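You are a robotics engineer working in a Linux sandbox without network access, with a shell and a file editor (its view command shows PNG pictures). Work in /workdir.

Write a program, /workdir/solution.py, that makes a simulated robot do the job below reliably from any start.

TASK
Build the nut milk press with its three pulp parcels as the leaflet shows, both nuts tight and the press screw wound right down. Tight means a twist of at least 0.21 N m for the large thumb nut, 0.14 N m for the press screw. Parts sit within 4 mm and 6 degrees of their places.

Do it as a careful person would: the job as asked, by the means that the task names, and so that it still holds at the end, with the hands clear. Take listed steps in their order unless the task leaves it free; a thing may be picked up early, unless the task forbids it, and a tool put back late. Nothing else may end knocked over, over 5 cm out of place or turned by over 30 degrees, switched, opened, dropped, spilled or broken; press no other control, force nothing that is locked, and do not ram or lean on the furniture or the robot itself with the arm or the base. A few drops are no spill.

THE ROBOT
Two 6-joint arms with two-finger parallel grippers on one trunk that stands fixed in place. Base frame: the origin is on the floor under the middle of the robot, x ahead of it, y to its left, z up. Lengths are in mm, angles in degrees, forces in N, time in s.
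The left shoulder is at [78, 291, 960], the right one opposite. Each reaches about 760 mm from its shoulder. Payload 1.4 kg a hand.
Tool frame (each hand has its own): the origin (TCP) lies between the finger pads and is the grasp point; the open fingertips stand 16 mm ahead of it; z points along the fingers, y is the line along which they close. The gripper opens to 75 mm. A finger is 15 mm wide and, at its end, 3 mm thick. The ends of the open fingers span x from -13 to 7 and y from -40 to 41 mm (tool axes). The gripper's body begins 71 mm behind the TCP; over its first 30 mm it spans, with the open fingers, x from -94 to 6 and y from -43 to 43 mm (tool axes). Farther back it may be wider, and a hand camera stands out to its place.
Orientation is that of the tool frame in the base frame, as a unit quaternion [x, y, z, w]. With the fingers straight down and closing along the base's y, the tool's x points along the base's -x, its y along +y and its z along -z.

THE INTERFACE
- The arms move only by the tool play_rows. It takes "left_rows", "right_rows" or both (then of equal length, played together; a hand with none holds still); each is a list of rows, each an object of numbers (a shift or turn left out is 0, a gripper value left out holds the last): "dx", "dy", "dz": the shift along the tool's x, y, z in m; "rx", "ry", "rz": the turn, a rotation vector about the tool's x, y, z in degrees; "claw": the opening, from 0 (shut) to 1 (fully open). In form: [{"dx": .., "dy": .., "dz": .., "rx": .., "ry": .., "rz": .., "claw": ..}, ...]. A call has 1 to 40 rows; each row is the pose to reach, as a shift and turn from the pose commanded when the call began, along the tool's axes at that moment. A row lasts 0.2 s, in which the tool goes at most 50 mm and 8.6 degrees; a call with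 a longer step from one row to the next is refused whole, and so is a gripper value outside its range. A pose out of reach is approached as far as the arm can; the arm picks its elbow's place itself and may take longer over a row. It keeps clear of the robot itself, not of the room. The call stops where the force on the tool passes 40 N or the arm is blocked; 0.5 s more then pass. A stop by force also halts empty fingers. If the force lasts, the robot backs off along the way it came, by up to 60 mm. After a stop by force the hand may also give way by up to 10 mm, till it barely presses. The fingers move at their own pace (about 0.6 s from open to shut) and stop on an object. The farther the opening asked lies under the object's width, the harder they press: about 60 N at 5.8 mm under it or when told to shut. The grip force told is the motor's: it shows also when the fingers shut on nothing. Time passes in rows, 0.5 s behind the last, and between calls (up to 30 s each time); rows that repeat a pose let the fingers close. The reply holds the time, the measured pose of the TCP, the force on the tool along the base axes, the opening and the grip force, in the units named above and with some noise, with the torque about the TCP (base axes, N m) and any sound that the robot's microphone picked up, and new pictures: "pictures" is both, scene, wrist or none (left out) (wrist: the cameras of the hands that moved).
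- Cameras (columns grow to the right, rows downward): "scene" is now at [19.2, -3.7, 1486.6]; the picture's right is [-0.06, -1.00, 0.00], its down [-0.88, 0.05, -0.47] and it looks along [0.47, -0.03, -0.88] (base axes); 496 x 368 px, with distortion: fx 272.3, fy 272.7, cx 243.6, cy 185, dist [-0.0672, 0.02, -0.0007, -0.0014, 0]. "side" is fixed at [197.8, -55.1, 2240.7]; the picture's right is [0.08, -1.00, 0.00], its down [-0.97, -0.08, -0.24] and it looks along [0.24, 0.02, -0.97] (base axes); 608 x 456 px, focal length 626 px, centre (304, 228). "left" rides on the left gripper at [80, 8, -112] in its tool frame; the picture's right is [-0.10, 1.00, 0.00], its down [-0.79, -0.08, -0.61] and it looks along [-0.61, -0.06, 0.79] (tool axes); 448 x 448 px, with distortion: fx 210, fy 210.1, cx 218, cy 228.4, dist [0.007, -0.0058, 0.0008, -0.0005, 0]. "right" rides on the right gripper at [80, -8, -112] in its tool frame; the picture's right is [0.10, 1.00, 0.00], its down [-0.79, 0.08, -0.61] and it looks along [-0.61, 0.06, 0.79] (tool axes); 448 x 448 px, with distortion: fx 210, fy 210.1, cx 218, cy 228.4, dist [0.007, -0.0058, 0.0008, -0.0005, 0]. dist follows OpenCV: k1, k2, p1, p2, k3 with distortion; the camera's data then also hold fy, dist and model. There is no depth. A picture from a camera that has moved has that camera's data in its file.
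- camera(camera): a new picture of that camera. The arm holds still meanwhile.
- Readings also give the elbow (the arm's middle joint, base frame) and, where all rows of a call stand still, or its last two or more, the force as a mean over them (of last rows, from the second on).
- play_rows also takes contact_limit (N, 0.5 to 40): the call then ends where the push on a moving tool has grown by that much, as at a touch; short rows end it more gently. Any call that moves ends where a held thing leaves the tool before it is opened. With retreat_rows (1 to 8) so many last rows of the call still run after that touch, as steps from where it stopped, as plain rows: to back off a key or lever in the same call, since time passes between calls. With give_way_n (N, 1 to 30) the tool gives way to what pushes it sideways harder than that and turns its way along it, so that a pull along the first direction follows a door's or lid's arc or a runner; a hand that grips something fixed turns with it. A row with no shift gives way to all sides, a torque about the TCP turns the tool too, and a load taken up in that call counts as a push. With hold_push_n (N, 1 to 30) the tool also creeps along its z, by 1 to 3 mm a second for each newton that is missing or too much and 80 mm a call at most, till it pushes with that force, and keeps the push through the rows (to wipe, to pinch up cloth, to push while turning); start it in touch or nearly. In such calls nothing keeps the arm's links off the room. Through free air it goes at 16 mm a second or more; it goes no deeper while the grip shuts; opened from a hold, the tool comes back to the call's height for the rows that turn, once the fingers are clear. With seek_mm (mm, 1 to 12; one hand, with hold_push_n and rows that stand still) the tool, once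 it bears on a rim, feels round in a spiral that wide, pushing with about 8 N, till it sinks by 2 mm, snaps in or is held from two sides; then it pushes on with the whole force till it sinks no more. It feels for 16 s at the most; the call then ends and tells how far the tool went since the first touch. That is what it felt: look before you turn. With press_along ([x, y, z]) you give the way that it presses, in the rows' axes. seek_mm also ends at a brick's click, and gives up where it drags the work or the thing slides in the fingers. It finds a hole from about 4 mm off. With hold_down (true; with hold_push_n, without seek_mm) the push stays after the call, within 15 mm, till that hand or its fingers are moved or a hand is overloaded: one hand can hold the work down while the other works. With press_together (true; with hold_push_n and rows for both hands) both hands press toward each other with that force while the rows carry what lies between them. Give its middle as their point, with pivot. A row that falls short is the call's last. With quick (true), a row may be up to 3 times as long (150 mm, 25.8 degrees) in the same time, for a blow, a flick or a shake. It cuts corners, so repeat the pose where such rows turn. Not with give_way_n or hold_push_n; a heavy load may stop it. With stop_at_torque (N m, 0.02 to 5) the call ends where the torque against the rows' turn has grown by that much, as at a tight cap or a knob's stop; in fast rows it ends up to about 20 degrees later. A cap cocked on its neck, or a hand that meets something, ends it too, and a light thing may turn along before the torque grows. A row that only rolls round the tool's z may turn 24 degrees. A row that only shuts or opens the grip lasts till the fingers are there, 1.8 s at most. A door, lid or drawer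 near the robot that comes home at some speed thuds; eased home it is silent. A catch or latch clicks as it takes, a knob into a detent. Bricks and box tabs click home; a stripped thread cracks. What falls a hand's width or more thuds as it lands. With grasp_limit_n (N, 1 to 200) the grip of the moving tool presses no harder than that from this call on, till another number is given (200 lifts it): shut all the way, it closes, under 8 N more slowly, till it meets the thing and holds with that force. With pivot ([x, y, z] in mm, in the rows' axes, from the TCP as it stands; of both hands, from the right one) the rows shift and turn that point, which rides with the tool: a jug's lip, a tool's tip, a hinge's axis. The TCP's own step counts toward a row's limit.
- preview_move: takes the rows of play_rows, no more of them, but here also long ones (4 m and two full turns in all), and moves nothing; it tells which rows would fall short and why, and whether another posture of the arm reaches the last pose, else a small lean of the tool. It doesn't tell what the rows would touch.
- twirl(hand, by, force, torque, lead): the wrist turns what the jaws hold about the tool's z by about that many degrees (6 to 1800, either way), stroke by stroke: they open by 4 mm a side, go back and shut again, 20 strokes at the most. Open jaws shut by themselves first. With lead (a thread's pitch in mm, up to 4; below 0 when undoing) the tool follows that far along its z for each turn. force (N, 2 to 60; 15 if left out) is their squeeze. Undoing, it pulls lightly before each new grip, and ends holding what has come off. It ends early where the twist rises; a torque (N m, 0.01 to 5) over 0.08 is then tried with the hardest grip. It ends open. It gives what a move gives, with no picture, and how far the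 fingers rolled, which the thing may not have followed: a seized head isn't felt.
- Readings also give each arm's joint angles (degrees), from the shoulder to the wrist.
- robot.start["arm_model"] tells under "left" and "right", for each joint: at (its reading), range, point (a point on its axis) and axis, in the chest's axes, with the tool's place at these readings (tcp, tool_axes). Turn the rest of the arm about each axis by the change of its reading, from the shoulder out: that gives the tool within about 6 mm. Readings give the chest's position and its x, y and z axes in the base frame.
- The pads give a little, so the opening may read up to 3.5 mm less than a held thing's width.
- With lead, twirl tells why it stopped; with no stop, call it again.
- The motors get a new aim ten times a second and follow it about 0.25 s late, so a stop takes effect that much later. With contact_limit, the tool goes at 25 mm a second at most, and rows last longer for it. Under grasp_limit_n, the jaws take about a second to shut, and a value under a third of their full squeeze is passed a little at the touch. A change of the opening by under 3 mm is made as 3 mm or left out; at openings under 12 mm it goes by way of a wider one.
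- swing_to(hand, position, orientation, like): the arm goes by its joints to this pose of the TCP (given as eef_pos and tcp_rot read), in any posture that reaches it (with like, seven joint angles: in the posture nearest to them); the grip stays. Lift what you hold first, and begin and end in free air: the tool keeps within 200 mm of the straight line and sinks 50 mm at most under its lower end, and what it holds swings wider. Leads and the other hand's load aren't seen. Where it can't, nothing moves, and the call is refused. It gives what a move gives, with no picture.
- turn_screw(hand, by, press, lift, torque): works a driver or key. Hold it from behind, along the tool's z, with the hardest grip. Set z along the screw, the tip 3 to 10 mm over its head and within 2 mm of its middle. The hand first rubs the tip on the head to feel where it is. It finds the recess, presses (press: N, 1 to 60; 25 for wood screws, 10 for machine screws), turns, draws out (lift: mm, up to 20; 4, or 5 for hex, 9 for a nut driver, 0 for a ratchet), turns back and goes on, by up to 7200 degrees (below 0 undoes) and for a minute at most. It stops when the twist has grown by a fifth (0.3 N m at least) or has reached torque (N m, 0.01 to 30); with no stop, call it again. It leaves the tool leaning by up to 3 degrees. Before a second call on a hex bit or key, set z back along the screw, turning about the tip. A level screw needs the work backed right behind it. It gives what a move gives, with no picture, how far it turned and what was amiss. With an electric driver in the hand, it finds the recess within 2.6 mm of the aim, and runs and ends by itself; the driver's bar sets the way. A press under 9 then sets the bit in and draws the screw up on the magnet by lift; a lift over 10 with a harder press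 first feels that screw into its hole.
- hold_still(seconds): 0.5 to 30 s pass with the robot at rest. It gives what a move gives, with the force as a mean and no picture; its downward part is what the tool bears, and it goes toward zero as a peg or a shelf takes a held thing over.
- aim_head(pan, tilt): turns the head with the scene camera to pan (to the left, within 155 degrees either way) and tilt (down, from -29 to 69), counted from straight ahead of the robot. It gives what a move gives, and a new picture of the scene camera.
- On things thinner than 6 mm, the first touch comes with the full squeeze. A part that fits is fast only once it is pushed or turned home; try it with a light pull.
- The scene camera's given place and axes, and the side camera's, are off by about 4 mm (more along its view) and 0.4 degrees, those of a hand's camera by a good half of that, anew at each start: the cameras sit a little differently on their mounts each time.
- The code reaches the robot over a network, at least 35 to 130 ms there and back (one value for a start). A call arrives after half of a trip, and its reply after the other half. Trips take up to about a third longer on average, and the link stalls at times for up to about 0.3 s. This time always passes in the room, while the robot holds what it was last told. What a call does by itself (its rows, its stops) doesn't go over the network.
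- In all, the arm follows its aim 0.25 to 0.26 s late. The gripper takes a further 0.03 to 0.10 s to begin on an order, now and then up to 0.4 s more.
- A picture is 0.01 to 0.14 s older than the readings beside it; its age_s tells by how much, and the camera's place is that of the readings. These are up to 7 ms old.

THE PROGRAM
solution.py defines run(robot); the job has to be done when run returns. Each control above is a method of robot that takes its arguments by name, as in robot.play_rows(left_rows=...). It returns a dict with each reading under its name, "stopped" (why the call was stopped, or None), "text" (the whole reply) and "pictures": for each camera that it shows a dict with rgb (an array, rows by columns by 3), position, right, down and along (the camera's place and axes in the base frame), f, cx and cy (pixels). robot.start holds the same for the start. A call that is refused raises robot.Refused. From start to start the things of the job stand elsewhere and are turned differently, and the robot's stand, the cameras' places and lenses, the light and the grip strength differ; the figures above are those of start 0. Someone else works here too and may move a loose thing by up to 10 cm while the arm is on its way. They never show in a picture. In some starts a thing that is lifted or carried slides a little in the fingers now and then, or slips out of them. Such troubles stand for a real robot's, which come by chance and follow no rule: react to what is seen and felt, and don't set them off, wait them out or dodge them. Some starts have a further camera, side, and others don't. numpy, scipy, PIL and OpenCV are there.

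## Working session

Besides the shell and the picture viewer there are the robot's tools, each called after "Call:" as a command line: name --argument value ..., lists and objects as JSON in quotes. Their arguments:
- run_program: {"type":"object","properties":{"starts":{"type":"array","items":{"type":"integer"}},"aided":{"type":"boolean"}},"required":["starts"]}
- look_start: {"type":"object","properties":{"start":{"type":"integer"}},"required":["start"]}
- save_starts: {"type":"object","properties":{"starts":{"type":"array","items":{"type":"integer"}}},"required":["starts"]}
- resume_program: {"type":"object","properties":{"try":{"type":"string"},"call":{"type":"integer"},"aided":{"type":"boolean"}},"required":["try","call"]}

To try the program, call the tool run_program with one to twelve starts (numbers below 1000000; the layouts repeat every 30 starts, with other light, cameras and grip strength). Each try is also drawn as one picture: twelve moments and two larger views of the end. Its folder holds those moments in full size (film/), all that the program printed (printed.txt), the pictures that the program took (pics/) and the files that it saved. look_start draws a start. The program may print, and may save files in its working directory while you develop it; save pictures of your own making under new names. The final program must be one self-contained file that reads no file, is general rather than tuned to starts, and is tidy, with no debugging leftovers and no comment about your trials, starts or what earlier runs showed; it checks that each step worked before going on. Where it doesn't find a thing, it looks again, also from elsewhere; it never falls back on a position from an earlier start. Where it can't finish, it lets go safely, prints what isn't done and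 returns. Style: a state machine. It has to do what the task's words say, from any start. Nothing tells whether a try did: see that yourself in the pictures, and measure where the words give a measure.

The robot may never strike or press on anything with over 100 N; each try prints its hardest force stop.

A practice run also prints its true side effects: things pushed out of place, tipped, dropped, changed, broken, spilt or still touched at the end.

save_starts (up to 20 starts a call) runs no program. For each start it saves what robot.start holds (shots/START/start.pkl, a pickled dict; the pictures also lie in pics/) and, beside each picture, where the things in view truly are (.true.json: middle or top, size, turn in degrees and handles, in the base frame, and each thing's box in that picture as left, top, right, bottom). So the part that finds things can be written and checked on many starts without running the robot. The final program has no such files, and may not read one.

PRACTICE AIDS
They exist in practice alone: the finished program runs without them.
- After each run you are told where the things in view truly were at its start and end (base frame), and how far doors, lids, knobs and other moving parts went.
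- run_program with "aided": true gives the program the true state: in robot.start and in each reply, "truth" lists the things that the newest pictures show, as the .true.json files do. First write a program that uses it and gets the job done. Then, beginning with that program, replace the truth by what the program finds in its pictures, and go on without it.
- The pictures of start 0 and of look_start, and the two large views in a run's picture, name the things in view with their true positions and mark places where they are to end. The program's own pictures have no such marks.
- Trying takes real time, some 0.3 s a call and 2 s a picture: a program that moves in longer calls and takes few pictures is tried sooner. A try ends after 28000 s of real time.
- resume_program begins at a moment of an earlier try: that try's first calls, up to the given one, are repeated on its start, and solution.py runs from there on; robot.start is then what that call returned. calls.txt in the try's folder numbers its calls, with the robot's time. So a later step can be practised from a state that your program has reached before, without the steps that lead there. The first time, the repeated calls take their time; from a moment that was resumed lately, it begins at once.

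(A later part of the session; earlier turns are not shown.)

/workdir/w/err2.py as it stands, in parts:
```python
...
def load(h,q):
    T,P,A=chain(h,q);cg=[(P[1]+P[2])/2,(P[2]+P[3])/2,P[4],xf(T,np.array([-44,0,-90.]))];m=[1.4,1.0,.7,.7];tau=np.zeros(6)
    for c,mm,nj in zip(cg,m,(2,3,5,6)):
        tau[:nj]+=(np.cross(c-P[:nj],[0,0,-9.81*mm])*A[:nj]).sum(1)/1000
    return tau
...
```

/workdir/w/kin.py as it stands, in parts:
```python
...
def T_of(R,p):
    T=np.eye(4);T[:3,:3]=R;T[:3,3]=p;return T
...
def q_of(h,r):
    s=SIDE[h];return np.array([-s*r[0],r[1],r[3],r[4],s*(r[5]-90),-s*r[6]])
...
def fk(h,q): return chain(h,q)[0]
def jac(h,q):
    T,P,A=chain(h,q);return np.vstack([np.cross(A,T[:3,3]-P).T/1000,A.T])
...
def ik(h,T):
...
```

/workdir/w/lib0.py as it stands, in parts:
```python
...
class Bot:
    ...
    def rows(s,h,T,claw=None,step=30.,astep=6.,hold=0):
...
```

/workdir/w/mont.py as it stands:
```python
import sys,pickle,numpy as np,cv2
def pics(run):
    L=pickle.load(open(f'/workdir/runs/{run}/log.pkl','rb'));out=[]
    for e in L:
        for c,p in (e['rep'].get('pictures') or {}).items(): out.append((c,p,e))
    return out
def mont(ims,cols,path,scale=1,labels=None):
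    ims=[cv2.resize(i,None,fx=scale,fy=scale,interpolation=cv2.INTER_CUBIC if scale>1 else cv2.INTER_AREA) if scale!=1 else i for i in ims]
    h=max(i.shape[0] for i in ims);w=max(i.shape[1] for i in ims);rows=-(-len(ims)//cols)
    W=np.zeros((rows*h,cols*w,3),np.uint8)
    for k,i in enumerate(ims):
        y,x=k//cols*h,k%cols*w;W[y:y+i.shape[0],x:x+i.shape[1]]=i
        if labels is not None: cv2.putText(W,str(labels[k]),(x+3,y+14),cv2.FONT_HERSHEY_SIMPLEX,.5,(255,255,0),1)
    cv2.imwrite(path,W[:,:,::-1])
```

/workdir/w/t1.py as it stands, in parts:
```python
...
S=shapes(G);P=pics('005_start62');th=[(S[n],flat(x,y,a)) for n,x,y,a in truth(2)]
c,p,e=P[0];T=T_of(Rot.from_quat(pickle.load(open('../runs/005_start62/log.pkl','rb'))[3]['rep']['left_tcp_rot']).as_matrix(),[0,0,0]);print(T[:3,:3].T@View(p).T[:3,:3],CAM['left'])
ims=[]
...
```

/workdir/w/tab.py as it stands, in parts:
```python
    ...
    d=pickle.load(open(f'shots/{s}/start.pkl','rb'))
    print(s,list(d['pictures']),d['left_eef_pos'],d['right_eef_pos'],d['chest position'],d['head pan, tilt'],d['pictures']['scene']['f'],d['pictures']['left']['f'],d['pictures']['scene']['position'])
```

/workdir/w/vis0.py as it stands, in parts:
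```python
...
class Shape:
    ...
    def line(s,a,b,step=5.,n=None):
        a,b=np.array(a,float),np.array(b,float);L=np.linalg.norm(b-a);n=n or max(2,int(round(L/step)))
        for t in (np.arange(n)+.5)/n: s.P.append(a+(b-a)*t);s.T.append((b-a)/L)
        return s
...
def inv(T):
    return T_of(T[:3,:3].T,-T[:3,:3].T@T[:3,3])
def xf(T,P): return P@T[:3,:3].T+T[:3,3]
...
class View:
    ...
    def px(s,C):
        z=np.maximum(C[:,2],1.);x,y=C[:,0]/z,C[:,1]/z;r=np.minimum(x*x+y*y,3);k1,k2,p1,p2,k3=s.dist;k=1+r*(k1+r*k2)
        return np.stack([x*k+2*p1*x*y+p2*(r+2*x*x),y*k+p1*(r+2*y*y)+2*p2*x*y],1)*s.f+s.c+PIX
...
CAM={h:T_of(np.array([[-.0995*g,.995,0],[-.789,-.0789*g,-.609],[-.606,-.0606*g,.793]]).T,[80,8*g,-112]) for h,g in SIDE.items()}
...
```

View /workdir/w/a.png

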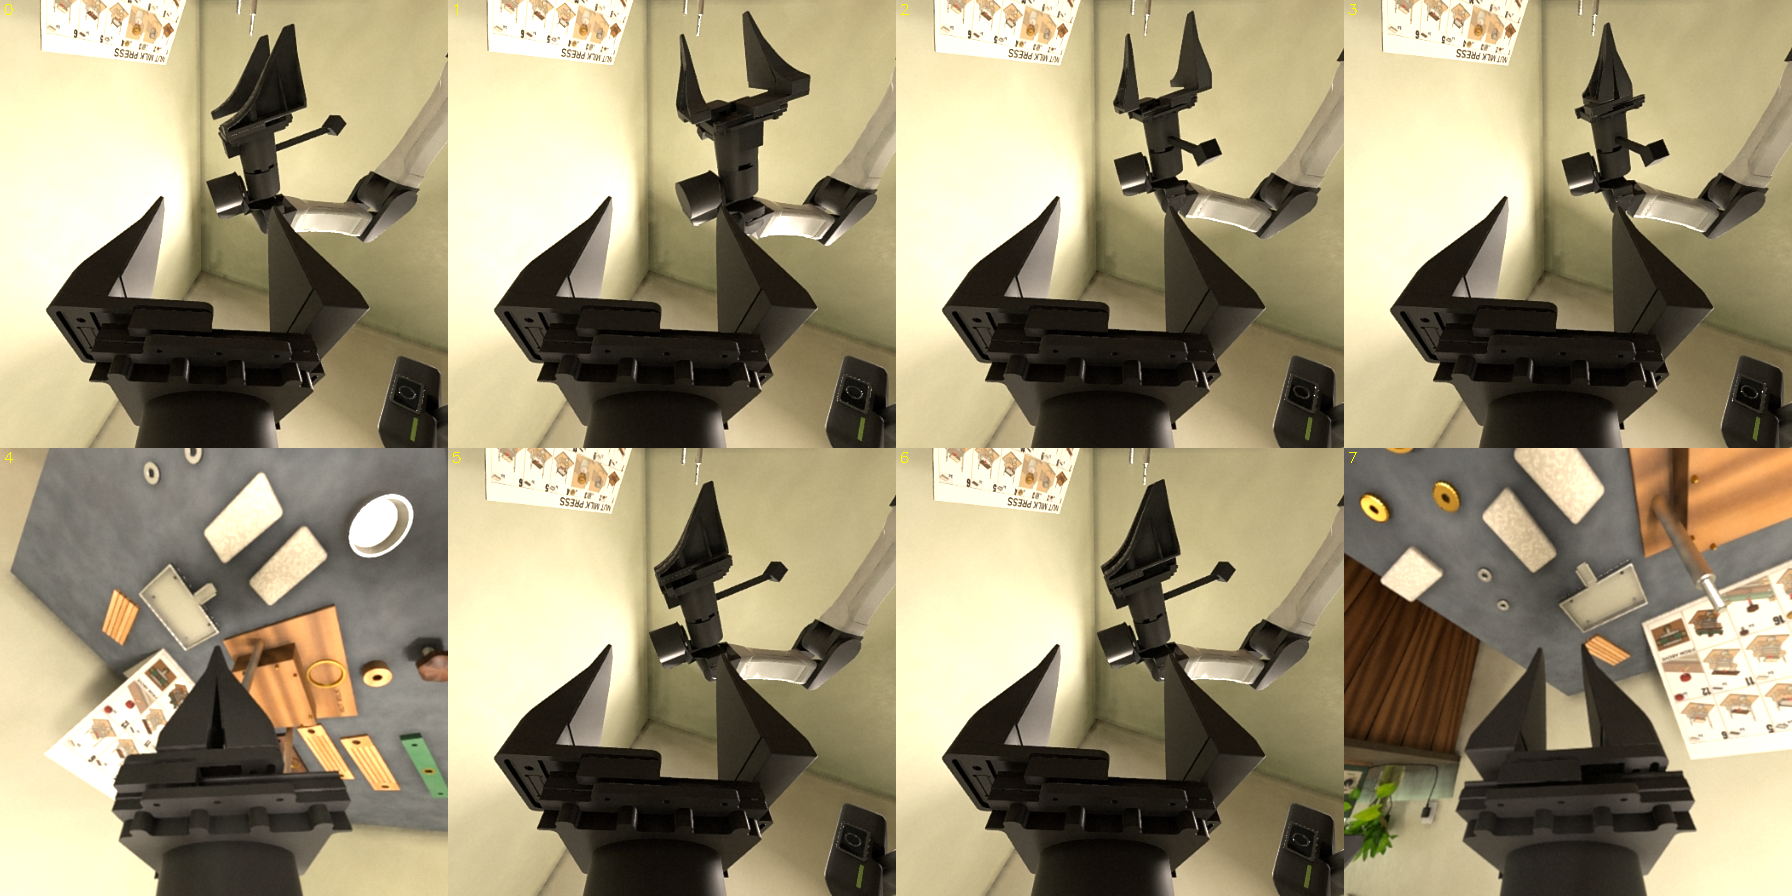

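```bash
cd /workdir/w; cat > hand.py <<'E'
from vis0 import *
from mont import *
L=pickle.load(open('../runs/006_start62/log.pkl','rb'));last={};out=[]
k=0
for e in L:
    last.update(e['rep'])
    for c,p in (e['rep'].get('pictures') or {}).items():
        if k in (3,5,2):
            T=T_of(Rot.from_quat(last['left_tcp_rot']).as_matrix(),last['left_eef_pos']);v=View(p)
            print(k,xf(inv(T),v.T[:3,3]),last['left_opening'])
            s=3;a,z=np.meshgrid(np.arange(-130,120,1/s),np.arange(40,-260,-1/s))
            P=np.stack([a,0*a,z],-1) if k==5 else np.stack([0*a,a,z],-1)
            uv=v.px(xf(inv(v.T)@T,P.reshape(-1,3))).reshape(*a.shape,2).astype(np.float32)
            im=cv2.remap(p['rgb'],uv[...,0],uv[...,1],cv2.INTER_CUBIC);im=(255*(im/255.)**.5).astype(np.uint8).copy()
            for x in range(-120,120,20): cv2.line(im,((x+130)*s,0),((x+130)*s,900),(255,0,0) if x==0 else (0,120,255),1);cv2.putText(im,str(x),((x+130)*s,12),0,.4,(0,0,0))
            for x in range(-240,40,20): cv2.line(im,(0,(40-x)*s),(750,(40-x)*s),(255,0,0) if x==0 else (0,120,255),1);cv2.putText(im,str(x),(0,(40-x)*s),0,.4,(0,0,0))
            out.append(im)
        k+=1
mont(out[1:],2,'a.png')
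E
python hand.py
```

```text
2 [ 331.97 -115.01  -19.79] 75.0
3 [ 331.81 -114.46  -17.64] 0.0
5 [ -98.46 -333.86    7.14] 0.0
```

View /workdir/w/a.png

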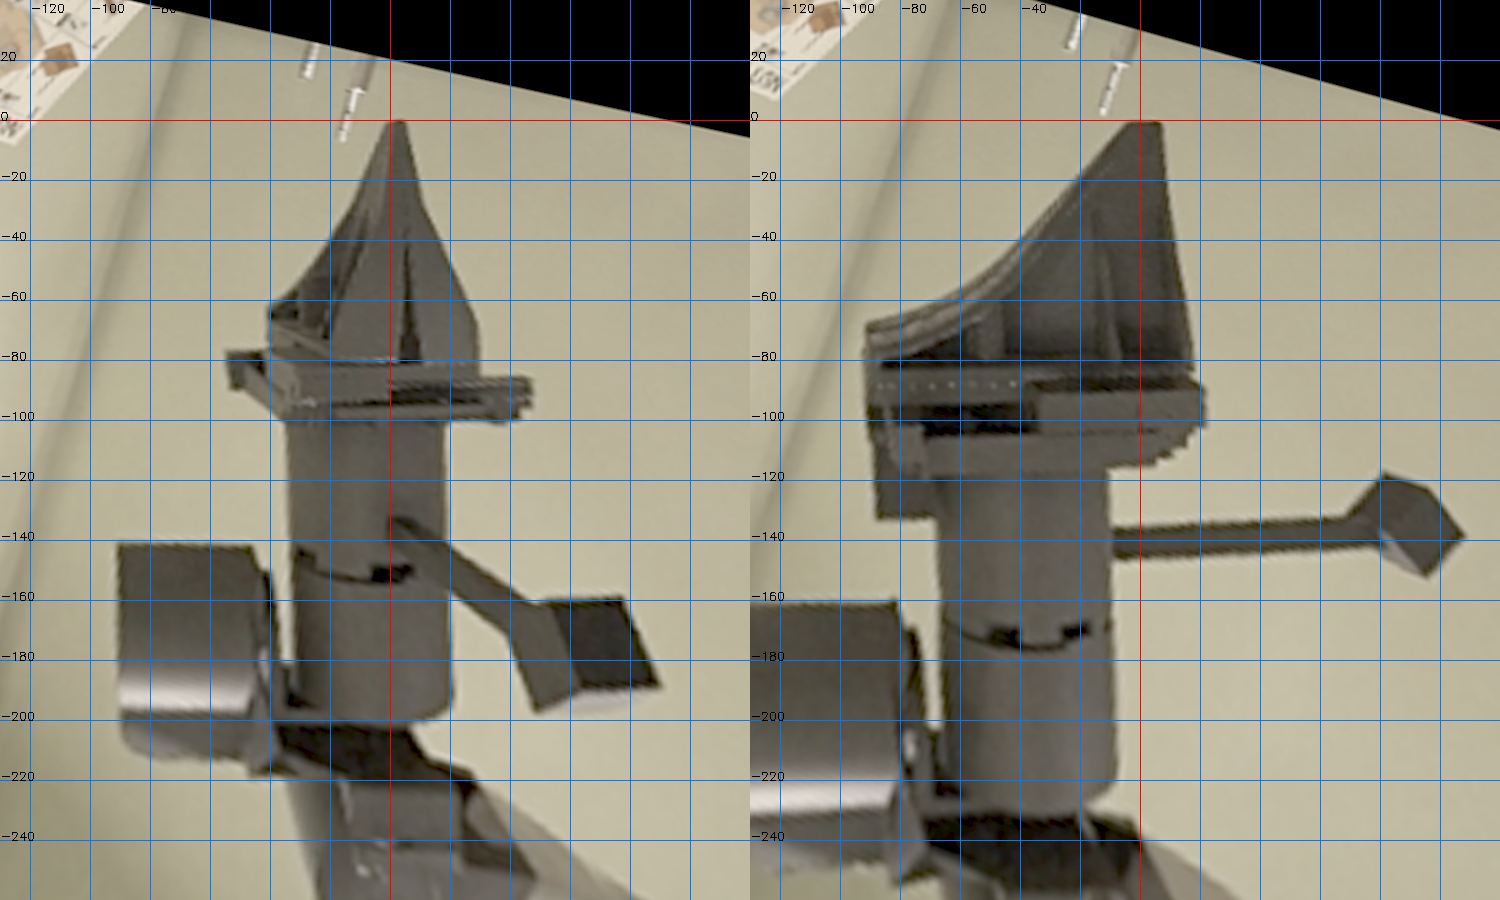

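```bash
cd /workdir/w; cat > t2.py <<'E'
from vis0 import *
np.set_printoptions(precision=3)
L=pickle.load(open('../runs/005_start62/log.pkl','rb'))
e=L[5]['rep'];print({k:v for k,v in e.items() if k not in('pictures','text')})
for e in L:
    if e['rep'].get('pictures'):
        print({k:v for k,v in list(e['rep']['pictures'].values())[0].items() if k!='rgb'});break
last={};A={'left':[],'right':[]};E=[];CC={'left':[],'right':[]}
for e in L:
    last.update(e['rep'])
    for c,p in (e['rep'].get('pictures') or {}).items():
        h=c;q=q_of(h,last[h+'_joint angles']);T=T_of(Rot.from_quat(last[h+'_tcp_rot']).as_matrix(),last[h+'_eef_pos'])
        F=fk(h,q);E.append(np.r_[F[:3,3]-T[:3,3],Rot.from_matrix(F[:3,:3].T@T[:3,:3]).as_rotvec(degrees=True)])
        tau=jac(h,q).T@np.r_[last[h+'_force'],last[h+'_wrist_torque']]
        A[h].append(np.r_[ik(h,e['cmd'][h])-q,np.degrees(tau)])
        CC[h].append(inv(T)@View(p).T)
E=np.array(E);print(E.mean(0),E.std(0))
for h in A:
    a=np.array(A[h]);print(h,np.median(CC[h],0),np.std(CC[h],0))
    for j in range(6):
        k=np.polyfit(a[:,6+j],a[:,j],1);print(j,1/k[0],k[1],np.median(np.abs(np.polyval(k,a[:,6+j])-a[:,j])))
d=pickle.load(open('../shots/0/start.pkl','rb'));print(d['arm_model'])
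E
python t2.py
```

```text
{'stopped': None, 'clock': 9.7, 'left_eef_pos': [380.0, 260.9, 980.7], 'left_tcp_rot': [-0.441, 0.865, -0.038, 0.235], 'left_force': [-4.8, 2.2, -3.9], 'left_wrist_torque': [-0.09, -0.08, -0.08], 'left_opening': 75.0, 'left_gripper_force': 0.0, 'left_joint angles': [6.0, -7.3, 0.0, 113.4, 48.4, 100.8, 57.6], 'left_elbow': [46.9, 300.9, 1222.0], 'right_eef_pos': [298.7, -402.4, 978.3], 'right_tcp_rot': [0.007, 1.0, -0.006, -0.016], 'right_force': [4.5, -1.8, 2.1], 'right_wrist_torque': [-0.09, 0.1, -0.07], 'right_opening': 75.0, 'right_gripper_force': 0.1, 'right_joint angles': [-19.3, 7.6, 0.0, 97.2, 76.7, 91.3, -18.5], 'right_elbow': [112.0, -318.0, 1221.7], "left joints allow a turn about the tool's z of": [190.0, -50.0], 'chest position': [-0.1, -0.2, 959.9], 'chest axes': [[1.0, 0.0, 0.0], [0.0, 1.0, 0.0], [0.0, 0.0, 1.0]], 'head pan, tilt': [23.0, 61.6]}
{'position': array([ 205.1,  408.1, 1001. ]), 'right': array([0.646, 0.749, 0.147]), 'down': array([ 0.004, -0.196,  0.981]), 'along': array([ 0.763, -0.633, -0.13 ]), 'f': 210.0, 'cx': 218.0, 'cy': 228.4, 'fy': 210.1, 'dist': array([ 0.007, -0.006,  0.001, -0.001,  0.   ]), 'model': 'radial', 'age_s': 0.111}
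[ 0.022  0.049  0.04   0.01   0.013 -0.   ] [0.234 0.242 0.229 0.069 0.062 0.061]
left [[  -0.097   -0.787   -0.609   79.427]
 [   0.995   -0.076   -0.06     7.928]
 [   0.      -0.612    0.791 -111.704]
 [   0.       0.       0.       1.   ]] [[0.001 0.002 0.003 0.411]
 [0.    0.001 0.001 0.279]
 [0.002 0.003 0.002 0.49 ]
 [0.    0.    0.    0.   ]]
0 -15.716934988194263 7.590975890229684 7.314566871546841
1 -16.162424322083034 1.92877434629976 4.042426815991524
2 54.25394385137279 0.382875307588763 4.243361862376942
3 23.98171264012598 -5.132601514221485 6.024745995640849
4 6.960589551512297 -7.456965827985834 7.921664324079121
5 -0.6238091723068065 -21.643121401473287 13.491210774741155
right [[   0.098   -0.788   -0.608   79.557]
 [   0.995    0.077    0.06    -8.213]
 [  -0.      -0.611    0.791 -112.06 ]
 [   0.       0.       0.       1.   ]] [[0.001 0.002 0.002 0.327]
 [0.    0.001 0.001 0.21 ]
 [0.001 0.002 0.002 0.369]
 [0.    0.    0.    0.   ]]
0 -118.72622348257515 -0.08511808294759131 0.208221161129583
1 -252.5286190343821 0.9872243483737373 0.23768218332993207
2 -211.7004171791373 0.7882226764042165 0.4907544041391134
3 61.64813126223414 -1.2396292740652195 0.5620333545070704
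4 -27.600651874167404 0.45165110400134756 0.4413377280638745
5 -8.093053295223834 0.1701245816229615 0.29544869373670984
{'left': {'at': [27.18, 9.38, 0.0, 87.72, 82.25, 88.75, 26.78], 'range': [[-148.0, 173.0], [-88.0, 118.0], [0.0, 0.0], [2.0, 175.0], [-88.0, 88.0], [2.0, 178.0], [-118.0, 118.0]], 'point': [[60.0, 300.0, -40.9], [77.8, 290.8, 0.0], [77.8, 290.8, 0.0], [116.1, 271.2, 260.5], [338.9, 156.7, 289.7], [374.8, 138.3, 216.2], [339.7, 155.5, 180.4]], 'axis': [[0.0, 0.0, -1.0], [0.4569, 0.8895, 0.0], [0.0, 0.0, 0.0], [0.4569, 0.8895, 0.0], [0.4569, 0.8895, 0.0], [0.8895, -0.4568, 0.0113], [-0.0001, 0.0245, 0.9997]], 'slides': [False, False, False, False, False, False, False], 'tcp': [295.7, 152.6, 49.5], 'tool_axes': [[-1.0, 0.0072, -0.0003], [0.0072, 0.9997, -0.0245], [0.0001, -0.0245, -0.9997]]}, 'right': {'at': [-30.61, 6.2, 0.0, 98.81, 76.32, 90.22, -29.65], 'range': [[-148.0, 173.0], [-88.0, 118.0], [0.0, 0.0], [2.0, 175.0], [-88.0, 88.0], [2.0, 178.0], [-118.0, 118.0]], 'point': [[60.0, -300.0, -40.9], [77.2, -310.2, 0.0], [77.2, -310.2, 0.0], [101.8, -324.7, 262.5], [318.8, -453.1, 257.0], [351.3, -472.4, 182.1], [316.5, -451.9, 147.7]], 'axis': [[0.0, 0.0, 1.0], [0.5093, 0.8606, 0.0], [0.0, 0.0, 0.0], [0.5093, 0.8606, 0.0], [0.5093, 0.8606, 0.0], [-0.8604, 0.5091, 0.0233], [-0.022, 0.0085, -0.9997]], 'slides': [False, False, False, False, False, False, False], 'tcp': [269.6, -450.1, 17.7], 'tool_axes': [[-0.9996, 0.0167, 0.0222], [0.0169, 0.9998, 0.0081], [-0.022, 0.0085, -0.9997]]}}
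```

```bash
cd /workdir/w; python -c "
from mont import *
P=pics('005_start62')
mont([np.clip(p['rgb']*1.2,0,255).astype(np.uint8)[:300][::-1,::-1] for c,p,e in P[14:51]],8,'a.png',.5,list(range(14,51)))
"
```

```text
(no output)
```

View /workdir/w/a.png

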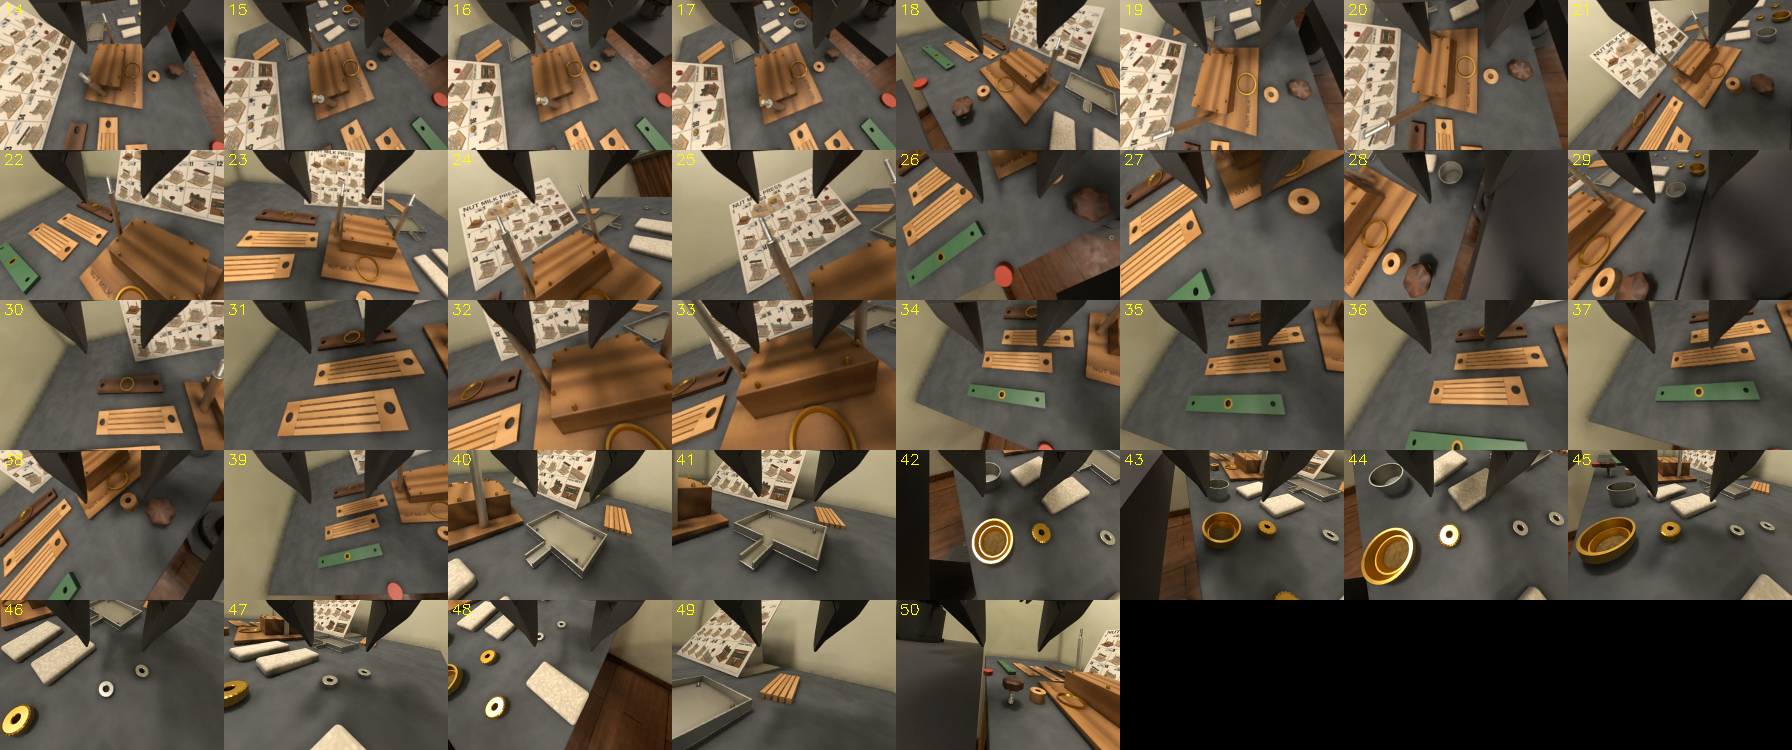

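```bash
cd /workdir/w; python -c "
from mont import *
P=pics('005_start62')
def c(i,x,y,w=150): 
    im=(255*np.clip(P[i][1]['rgb']/200.,0,1)**.8).astype(np.uint8)[:300][::-1,::-1];return cv2.resize(im[y:y+w,x:x+w],(450,450),interpolation=cv2.INTER_CUBIC)
mont([c(50,130,110,110),c(40,140,90,200),c(33,40,100,200),c(25,100,80,160),c(44,20,120,180),c(26,298,50,150),c(49,150,100,140),c(31,90,100,200)],4,'a.png')
"
```

```text
(no output)
```

View /workdir/w/a.png

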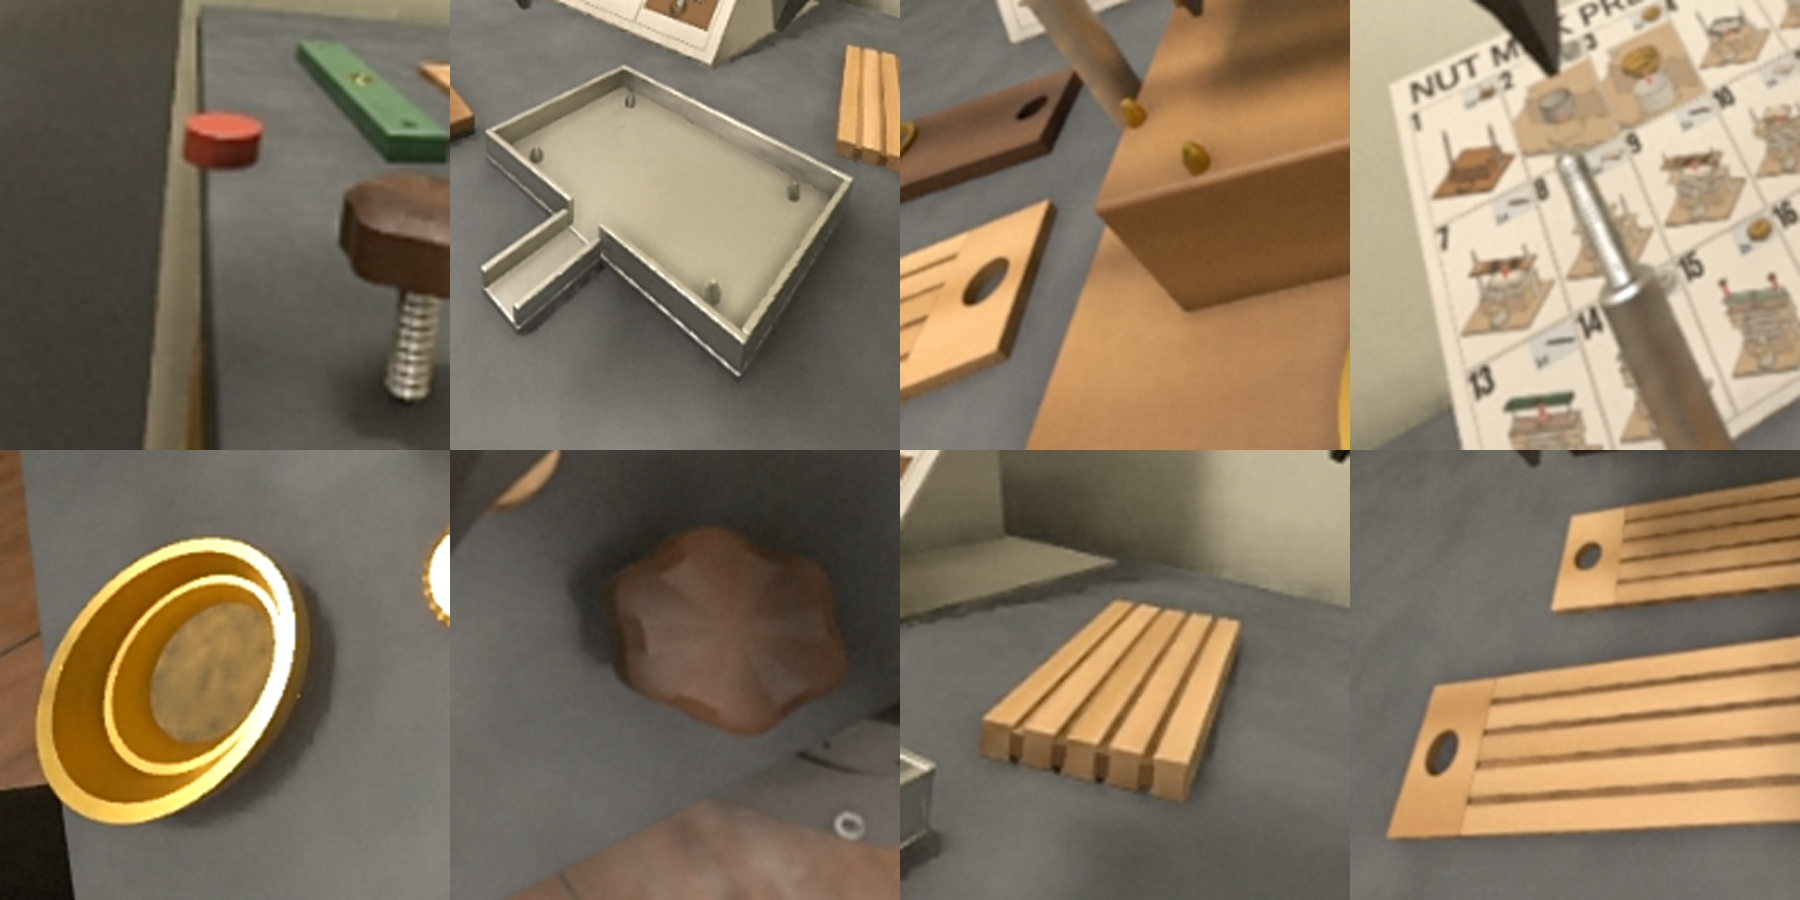

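```bash
cd /workdir/w; cat > t3.py <<'E'
from vis0 import *
from mont import mont
ims=[]
for s,h in [(0,'left'),(1,'left'),(2,'left'),(3,'left'),(0,'right'),(1,'right')]:
    p=pickle.load(open(f'../shots/{s}/start.pkl','rb'))['pictures'][h];v=View(p)
    z=4;x0,y0=120,180
    im=cv2.resize((255*(p['rgb'][y0:y0+100,x0:x0+210]/255.)**.6).astype(np.uint8),None,fx=z,fy=z,interpolation=cv2.INTER_CUBIC)
    prof=[(16,-6,4,3),(-3,-23,5,7),(-25,-44,6,15)]
    for g in(1,-1):
        for sel in (lambda a:(a[1],37.5,a[0]),lambda a:(a[2],37.5,a[0]),lambda a:(a[2],37.5+a[3],a[0])):
            P=np.array([sel(a) for a in prof],float)*[1,g,1];uv=(v.px(xf(inv(CAM[h]),P))-[x0,y0]+.5)*z-.5
            cv2.polylines(im,[np.round(uv*16).astype(np.int32)],False,(255,0,0),1,cv2.LINE_AA,4)
    ims.append(im)
mont(ims,2,'a.png')
E
python t3.py
```

```text
(no output)
```

View /workdir/w/a.png

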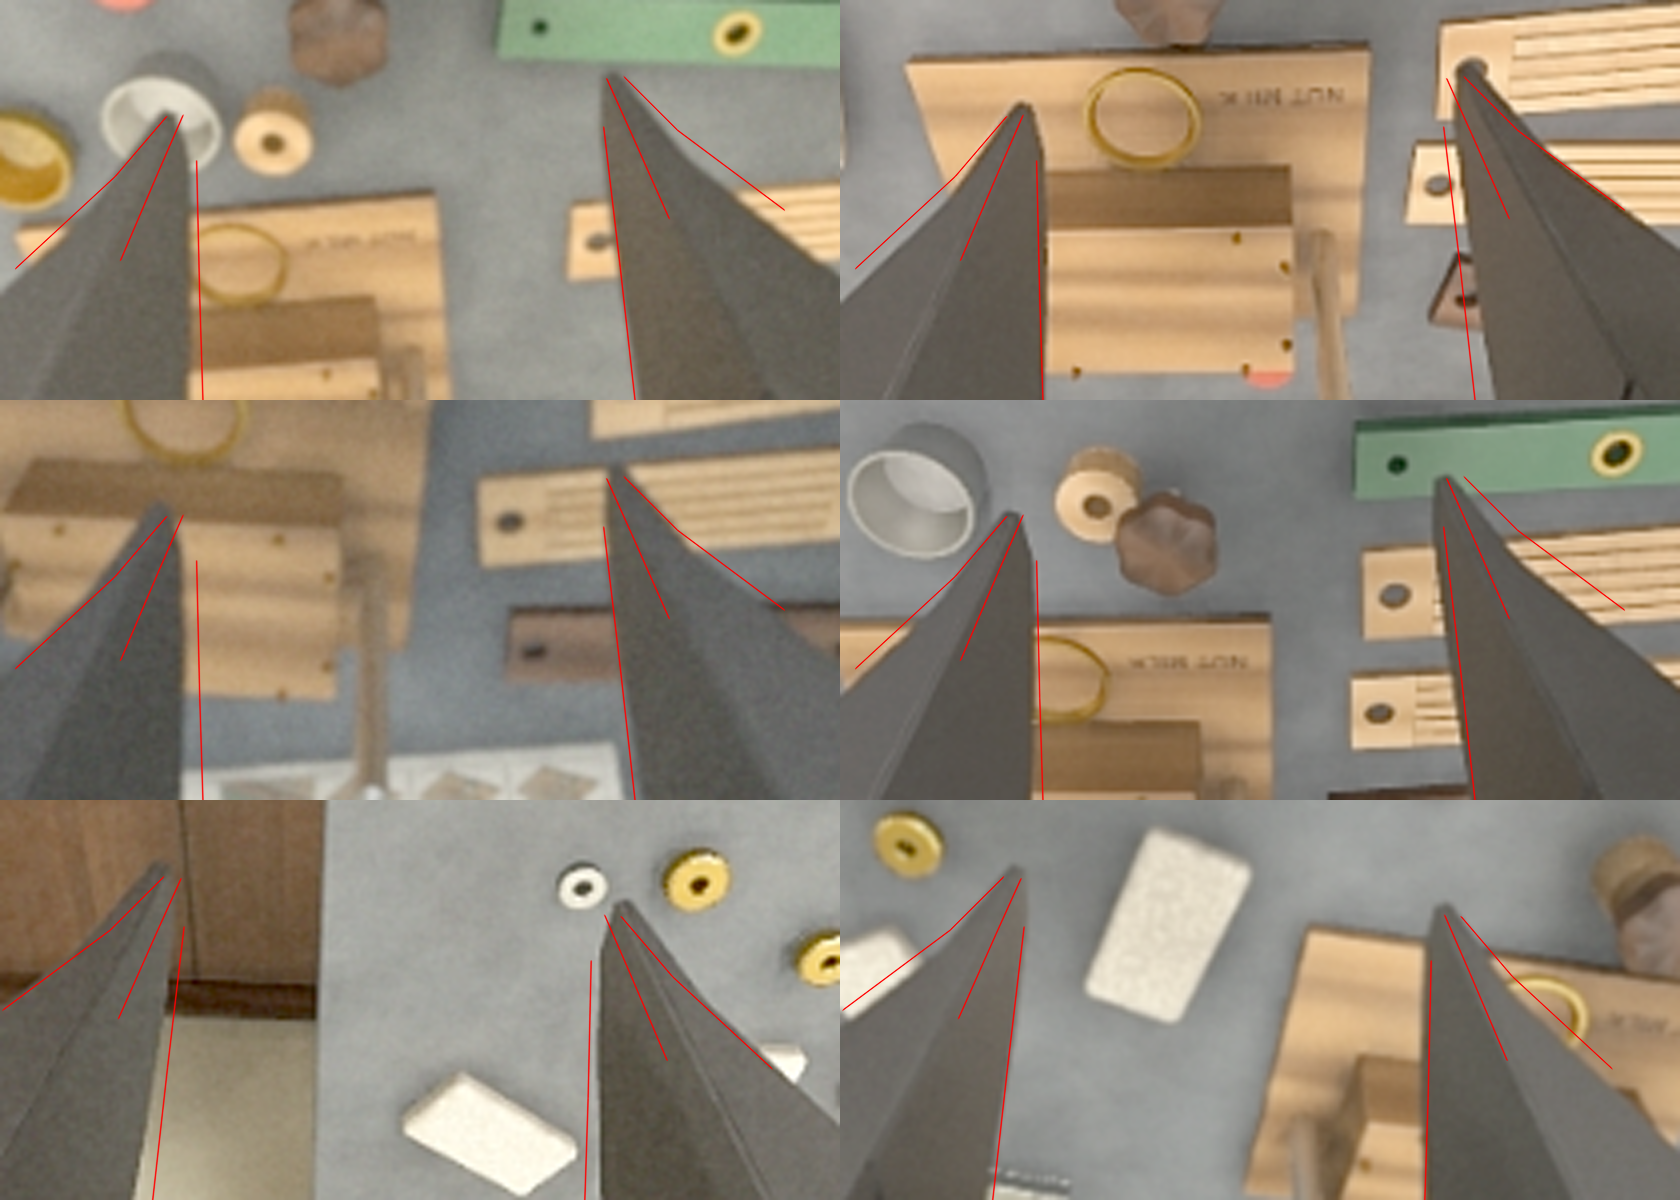

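```bash
mkdir -p /workdir/src /workdir/dev; cd /workdir; rm -f w/ba2.pkl
cat > src/a_geometry.py <<'E'
import cv2
import numpy as np

TABLE = 740.0


# ------------------------------------------------------------------ geometry (mm, degrees)

def pose(rotation, position):
    T = np.eye(4)
    T[:3, :3], T[:3, 3] = rotation, position
    return T


def rot(axis, angle):
    c, s = np.cos(np.radians(angle)), np.sin(np.radians(angle))
    if axis == 'x':
        return np.array([[1, 0, 0], [0, c, -s], [0, s, c]])
    if axis == 'y':
        return np.array([[c, 0, s], [0, 1, 0], [-s, 0, c]])
    return np.array([[c, -s, 0], [s, c, 0], [0, 0, 1]])


def flat(x, y, z=0.0, yaw=0.0):
    return pose(rot('z', yaw), (x, y, z))


def inv(T):
    return pose(T[:3, :3].T, -T[:3, :3].T @ T[:3, 3])


def apply(T, points):
    return points @ T[:3, :3].T + T[:3, 3]


def shifted(T, shift):
    return pose(T[:3, :3], T[:3, 3] + shift)


def raised(T, height):
    return shifted(T, (0, 0, height))


def twist(v):
    """The pose of a shift and a rotation vector."""
    return pose(cv2.Rodrigues(np.radians(v[3:]))[0], v[:3])


def untwist(T):
    R = T[:3, :3]
    axis = np.array([R[2, 1] - R[1, 2], R[0, 2] - R[2, 0], R[1, 0] - R[0, 1]]) / 2
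    sine = np.linalg.norm(axis)
    return np.r_[T[:3, 3], axis * np.degrees(np.arctan2(sine, (np.trace(R) - 1) / 2)) / max(sine, 1e-12)]


def between(A, B, share):
    v = untwist(inv(A) @ B)
    return A @ twist(v * share)


def gap(A, B):
    """Distance and angle between two poses."""
    cosine = (np.sum(A[:3, :3] * B[:3, :3]) - 1) / 2
    return np.linalg.norm(A[:3, 3] - B[:3, 3]), np.degrees(np.arccos(np.clip(cosine, -1, 1)))


def bearing(v):
    return np.degrees(np.arctan2(v[1], v[0]))


def yaw_of(T):
    return bearing(T[:2, 0])


def tilt_of(T):
    return np.degrees(np.arccos(np.clip(T[2, 2], -1, 1)))


def wrap(angle, period=360.0):
    return (angle + period / 2) % period - period / 2


def quaternion(R):
    K = np.array([[R[0, 0] - R[1, 1] - R[2, 2], 0, 0, 0],
                  [R[0, 1] + R[1, 0], R[1, 1] - R[0, 0] - R[2, 2], 0, 0],
                  [R[0, 2] + R[2, 0], R[1, 2] + R[2, 1], R[2, 2] - R[0, 0] - R[1, 1], 0],
                  [R[2, 1] - R[1, 2], R[0, 2] - R[2, 0], R[1, 0] - R[0, 1], np.trace(R)]])
    return np.linalg.eigh(K)[1][:, -1]


DOWN = np.diag([-1.0, 1.0, -1.0])


def tool(position, heading, tilt=0.0, roll=0.0):
    """A tool pose that points down, leaning by tilt toward the heading."""
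    return pose(rot('z', heading) @ rot('y', -tilt) @ DOWN @ rot('z', roll), position)
E
cat > src/b_kinematics.py <<'E'


# ------------------------------------------------------------------ arm kinematics

UPPER_ARM, FOREARM, WRIST_LINK = 264.0, np.array([245.0, 0.0, 60.0]), 74.0
SHOULDER = np.array([20.0, 0.0, 0.0])
WRIST_TO_TCP = np.array([44.0, 0.0, 166.3])
JOINT_LOW = np.array([-135.0, -85, 24, -86, -86, -116])
JOINT_HIGH = np.array([135.0, 115, 172, 86, 86, 116])
STIFFNESS = np.radians([80.0, 80, 80, 10, 10, 10])            # N m per degree
FRICTION = np.array([0.35, 1.6, 1.0, 1.25, 1.15, 0.8])        # how far each joint trails its aim
SAG = np.array([0.0, -0.25, -0.3, 0.0, 0.0, 0.0])
STILL = np.array([0.03, 0.03, 0.03, 0.05, 0.06, 0.12])        # steps too small to bother a joint with


def chain(root, q):
    """The tool pose, and a point on and the direction of each joint's axis."""
    R = rot('z', q[0])
    points, axes = [root, root + R @ SHOULDER], [R[:, 2]] + 3 * [R[:, 1]]
    R = R @ rot('y', q[1])
    points.append(points[-1] + UPPER_ARM * R[:, 2])
    R = R @ rot('y', q[2] - 90)
    points.append(points[-1] + R @ FOREARM)
    R = R @ rot('y', q[3] - 90)
    points += 2 * [points[-1] - WRIST_LINK * R[:, 2]]
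    axes.append(R[:, 0])
    R = R @ rot('x', q[4]) @ DOWN @ rot('z', q[5])
    axes.append(R[:, 2])
    return pose(R, points[-1] + R @ WRIST_TO_TCP), np.array(points), np.array(axes)


def forward(root, q):
    return chain(root, q)[0]


def jacobian(root, q):
    """Tool shift (m) and turn (rad) for one radian of each joint."""
    T, points, axes = chain(root, q)
    return np.vstack([np.cross(axes, T[:3, 3] - points).T / 1000, axes.T])


def inverse(root, T):
    """Joint angles of the elbow-up posture; None beyond the arm's length."""
    wrist = T[:3, 3] - T[:3, :3] @ WRIST_TO_TCP - root
    swing = bearing(wrist)
    R = rot('z', -swing) @ T[:3, :3]
    side = np.degrees(np.arcsin(np.clip(R[1, 2], -1, 1)))
    pitch = np.degrees(np.arctan2(-R[0, 2], -R[2, 2]))
    roll = bearing(((rot('y', pitch) @ rot('x', side) @ DOWN).T @ R)[:, 0])
    out = np.hypot(wrist[0], wrist[1]) - SHOULDER[0] + WRIST_LINK * np.sin(np.radians(pitch))
    up = wrist[2] + WRIST_LINK * np.cos(np.radians(pitch))
    lower = np.linalg.norm(FOREARM)
    cosine = (out ** 2 + up ** 2 - UPPER_ARM ** 2 - lower ** 2) / (2 * UPPER_ARM * lower)
    if abs(cosine) > 1:
        return None
    bend = np.arccos(cosine)
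    lift = np.degrees(np.arctan2(out, up) - np.arctan2(lower * np.sin(bend), UPPER_ARM + lower * cosine))
    elbow = np.degrees(bend + np.arctan2(FOREARM[2], FOREARM[0]))
    return np.array([swing, lift, elbow, pitch + 180 - lift - elbow, side, roll])


def within_limits(q, margin=0.0):
    return q is not None and (q >= JOINT_LOW + margin).all() and (q <= JOINT_HIGH - margin).all()
E
cat > dev/harness.py <<'E'


# ---- development harness
import pickle, time, traceback
np.set_printoptions(precision=2, suppress=True, linewidth=200)
class Logged:
    def __init__(s, robot):
        s._r = robot; s.log = [('start', {}, robot.start)]; s.start = robot.start; s.Refused = robot.Refused
    def __getattr__(s, name):
        f = getattr(s._r, name)
        def call(**kw):
            rep = f(**kw); s.log.append((name, kw, rep)); return rep
        return call
    def save(s): pickle.dump(s.log, open('log.pkl', 'wb'))
E
cat > dev/t_survey.py <<'E'

class Servo:
    def __init__(s, robot, name):
        s.robot, s.name, s.sign = robot, name, 1 if name == 'left' else -1
        s.root = np.array([60., 300 * s.sign, 960]); s.lag = np.array([SAG - FRICTION, SAG + FRICTION]); s.way = np.zeros(6, int)
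        s.read(robot.start)
    def read(s, rep):
        r = rep[s.name + '_joint angles']; q = np.array([-s.sign * r[0], r[1], r[3], r[4], s.sign * (r[5] - 90), -s.sign * r[6]])
        J = np.radians(jacobian(s.root, q)[:3] * 1000)
        s.q = q + J.T @ np.linalg.solve(J @ J.T + 4 * np.eye(3), rep[s.name + '_eef_pos'] - forward(s.root, q)[:3, 3]); s.rep = rep
    def swing(s, T):
        s.read(s.robot.swing_to(hand=s.name, position=T[:3, 3].tolist(), orientation=quaternion(T[:3, :3]).tolist())); s.aim = inverse(s.root, T)
    def send(s, aims, **kw):
        pts = []; a = s.aim
        for b in aims:
            d, g = gap(forward(s.root, a), forward(s.root, b)); n = int(max(d / 47, g / 8.2)) + 1
            pts += [a + (b - a) * (i + 1) / n for i in range(n)]; a = b
        for i in range(0, len(pts), 40):
            I = inv(forward(s.root, s.aim)); rows = []
            for b in pts[i:i + 40]:
                v = untwist(I @ forward(s.root, b)); rows.append(dict(zip(('dx', 'dy', 'dz', 'rx', 'ry', 'rz'), (v * [.001, .001, .001, 1, 1, 1]).tolist())))
            s.read(s.robot.play_rows(**{s.name + '_rows': rows}, **kw)); s.aim = b
            if s.rep['stopped'] or any('reach' in k for k in s.rep): print('STOP', s.rep['text'])
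    def follow(s, goals, rest=1, **kw):
        at, aim, aims = s.q.copy(), s.aim.copy(), []; turned = s.q.copy()
        for g in goals:
            go = np.abs(g - at) > STILL; way = np.where(go, g > at, s.way).astype(int); turned = np.where(way != s.way, at, turned); s.way = way
            at = np.where(go, g, at); aim = np.where(go, g + s.lag[way, range(6)], aim); aims.append(aim)
        q0 = s.q; s.send(aims + [aim] * rest, **kw)
        for j in np.nonzero(np.abs(at - q0) > 0)[0]:
            seen = s.aim[j] - s.q[j]; w = s.way[j]
            if abs(s.q[j] - turned[j]) > .05 or (seen - s.lag[w, j]) * (2 * w - 1) > 0: s.lag[w, j] = seen
    def goj(s, T, **kw):
        q = inverse(s.root, T); assert within_limits(q), q
        d, g = gap(forward(s.root, s.q), T); n = int(max(d / 40, g / 7, np.abs(q - s.q).max() / 7)) + 2
        t = np.r_[np.arange(1, n - 1), n - 1.4, n - 1.1, n - 1] / (n - 1)
        s.follow([s.q + (q - s.q) * k for k in t], **kw); return q
    def err(s, T):
        return (forward(s.root, s.q)[:3, 3] - T[:3, 3]) @ rot('z', s.q[0]), gap(forward(s.root, s.q), T)[1]
def at(a, r, head, z, tilt=0, roll=0):
    return tool(np.r_[a.root[:2] + r * rot('z', head)[:2, 0], z], head, tilt, roll)
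def run(robot):
    R = Logged(robot)
    try:
        arms = [Servo(R, n) for n in ('left', 'right')]
        for a in arms:
            a.swing(at(a, 230, a.q[0], 1030, 10)); a.goj(at(a, 230, 75 * a.sign, 1030, 10))
        for pan in (25, -5): R.aim_head(pan=pan, tilt=55)
        for a in arms:
            inward = -a.sign
            for r, head, z, tilt, roll in [(280, -25, 1010, 0, 0), (290, 10, 1010, -5, 30), (300, 45, 1010, 0, -25), (430, 35, 1030, 25, 15), (430, 5, 1030, 20, -15), (430, -25, 1030, 20, 0)]:
                T = at(a, r, head * inward, z, tilt, roll * inward); a.goj(T, pictures='wrist'); print(a.name, *a.err(T), a.aim - a.q)
            if a.sign > 0: a.goj(at(a, 230, 75 * a.sign, 1030, 10))
        if TEST:
            a = arms[0]; rng = np.random.default_rng(0)
            for k in range(6):
                T = at(a, rng.uniform(300, 400), rng.uniform(10, 40), 900, rng.uniform(0, 20), rng.uniform(-90, 90)); a.goj(raised(T, 60)); print('arrive', *a.err(raised(T, 60)))
                a.follow([inverse(a.root, raised(T, h)) for h in (59, 50, 40, 30, 20, 12, 10)]); print('  down', *a.err(raised(T, 10)), a.aim - a.q)
                a.follow([inverse(a.root, raised(T, h)) for h in (6, 4)]); print('  down', *a.err(raised(T, 4)), a.aim - a.q)
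                for i in range(4):
                    a.follow([inverse(a.root, raised(T, 4))]); print('   fix', *a.err(raised(T, 4)), a.aim - a.q)
                a.read(R.hold_still(seconds=3)); print('  wait', *a.err(raised(T, 4)), a.aim - a.q)
                a.follow([inverse(a.root, raised(T, h)) for h in (3, 0, -3)]); print('  down', *a.err(raised(T, -3)), a.aim - a.q)
    except Exception: traceback.print_exc()
    R.save()
TEST = True
E
cat src/a_*.py src/b_*.py dev/harness.py dev/t_survey.py > solution.py; python -c "
import solution as s, numpy as np
root=np.array([60.,300,960]);q=np.array([10,20,100,30,-20,50.]);print(s.inverse(root,s.forward(root,q)), s.quaternion(s.DOWN))
from scipy.spatial.transform import Rotation as R
print(R.from_matrix(s.forward(root,q)[:3,:3]).as_quat(), s.quaternion(s.forward(root,q)[:3,:3]))"
```

```text
[ 10.  20. 100.  30. -20.  50.] [0. 1. 0. 0.]
[ 0.37  0.88 -0.02  0.3 ] [-0.37 -0.88  0.02 -0.3 ]
```

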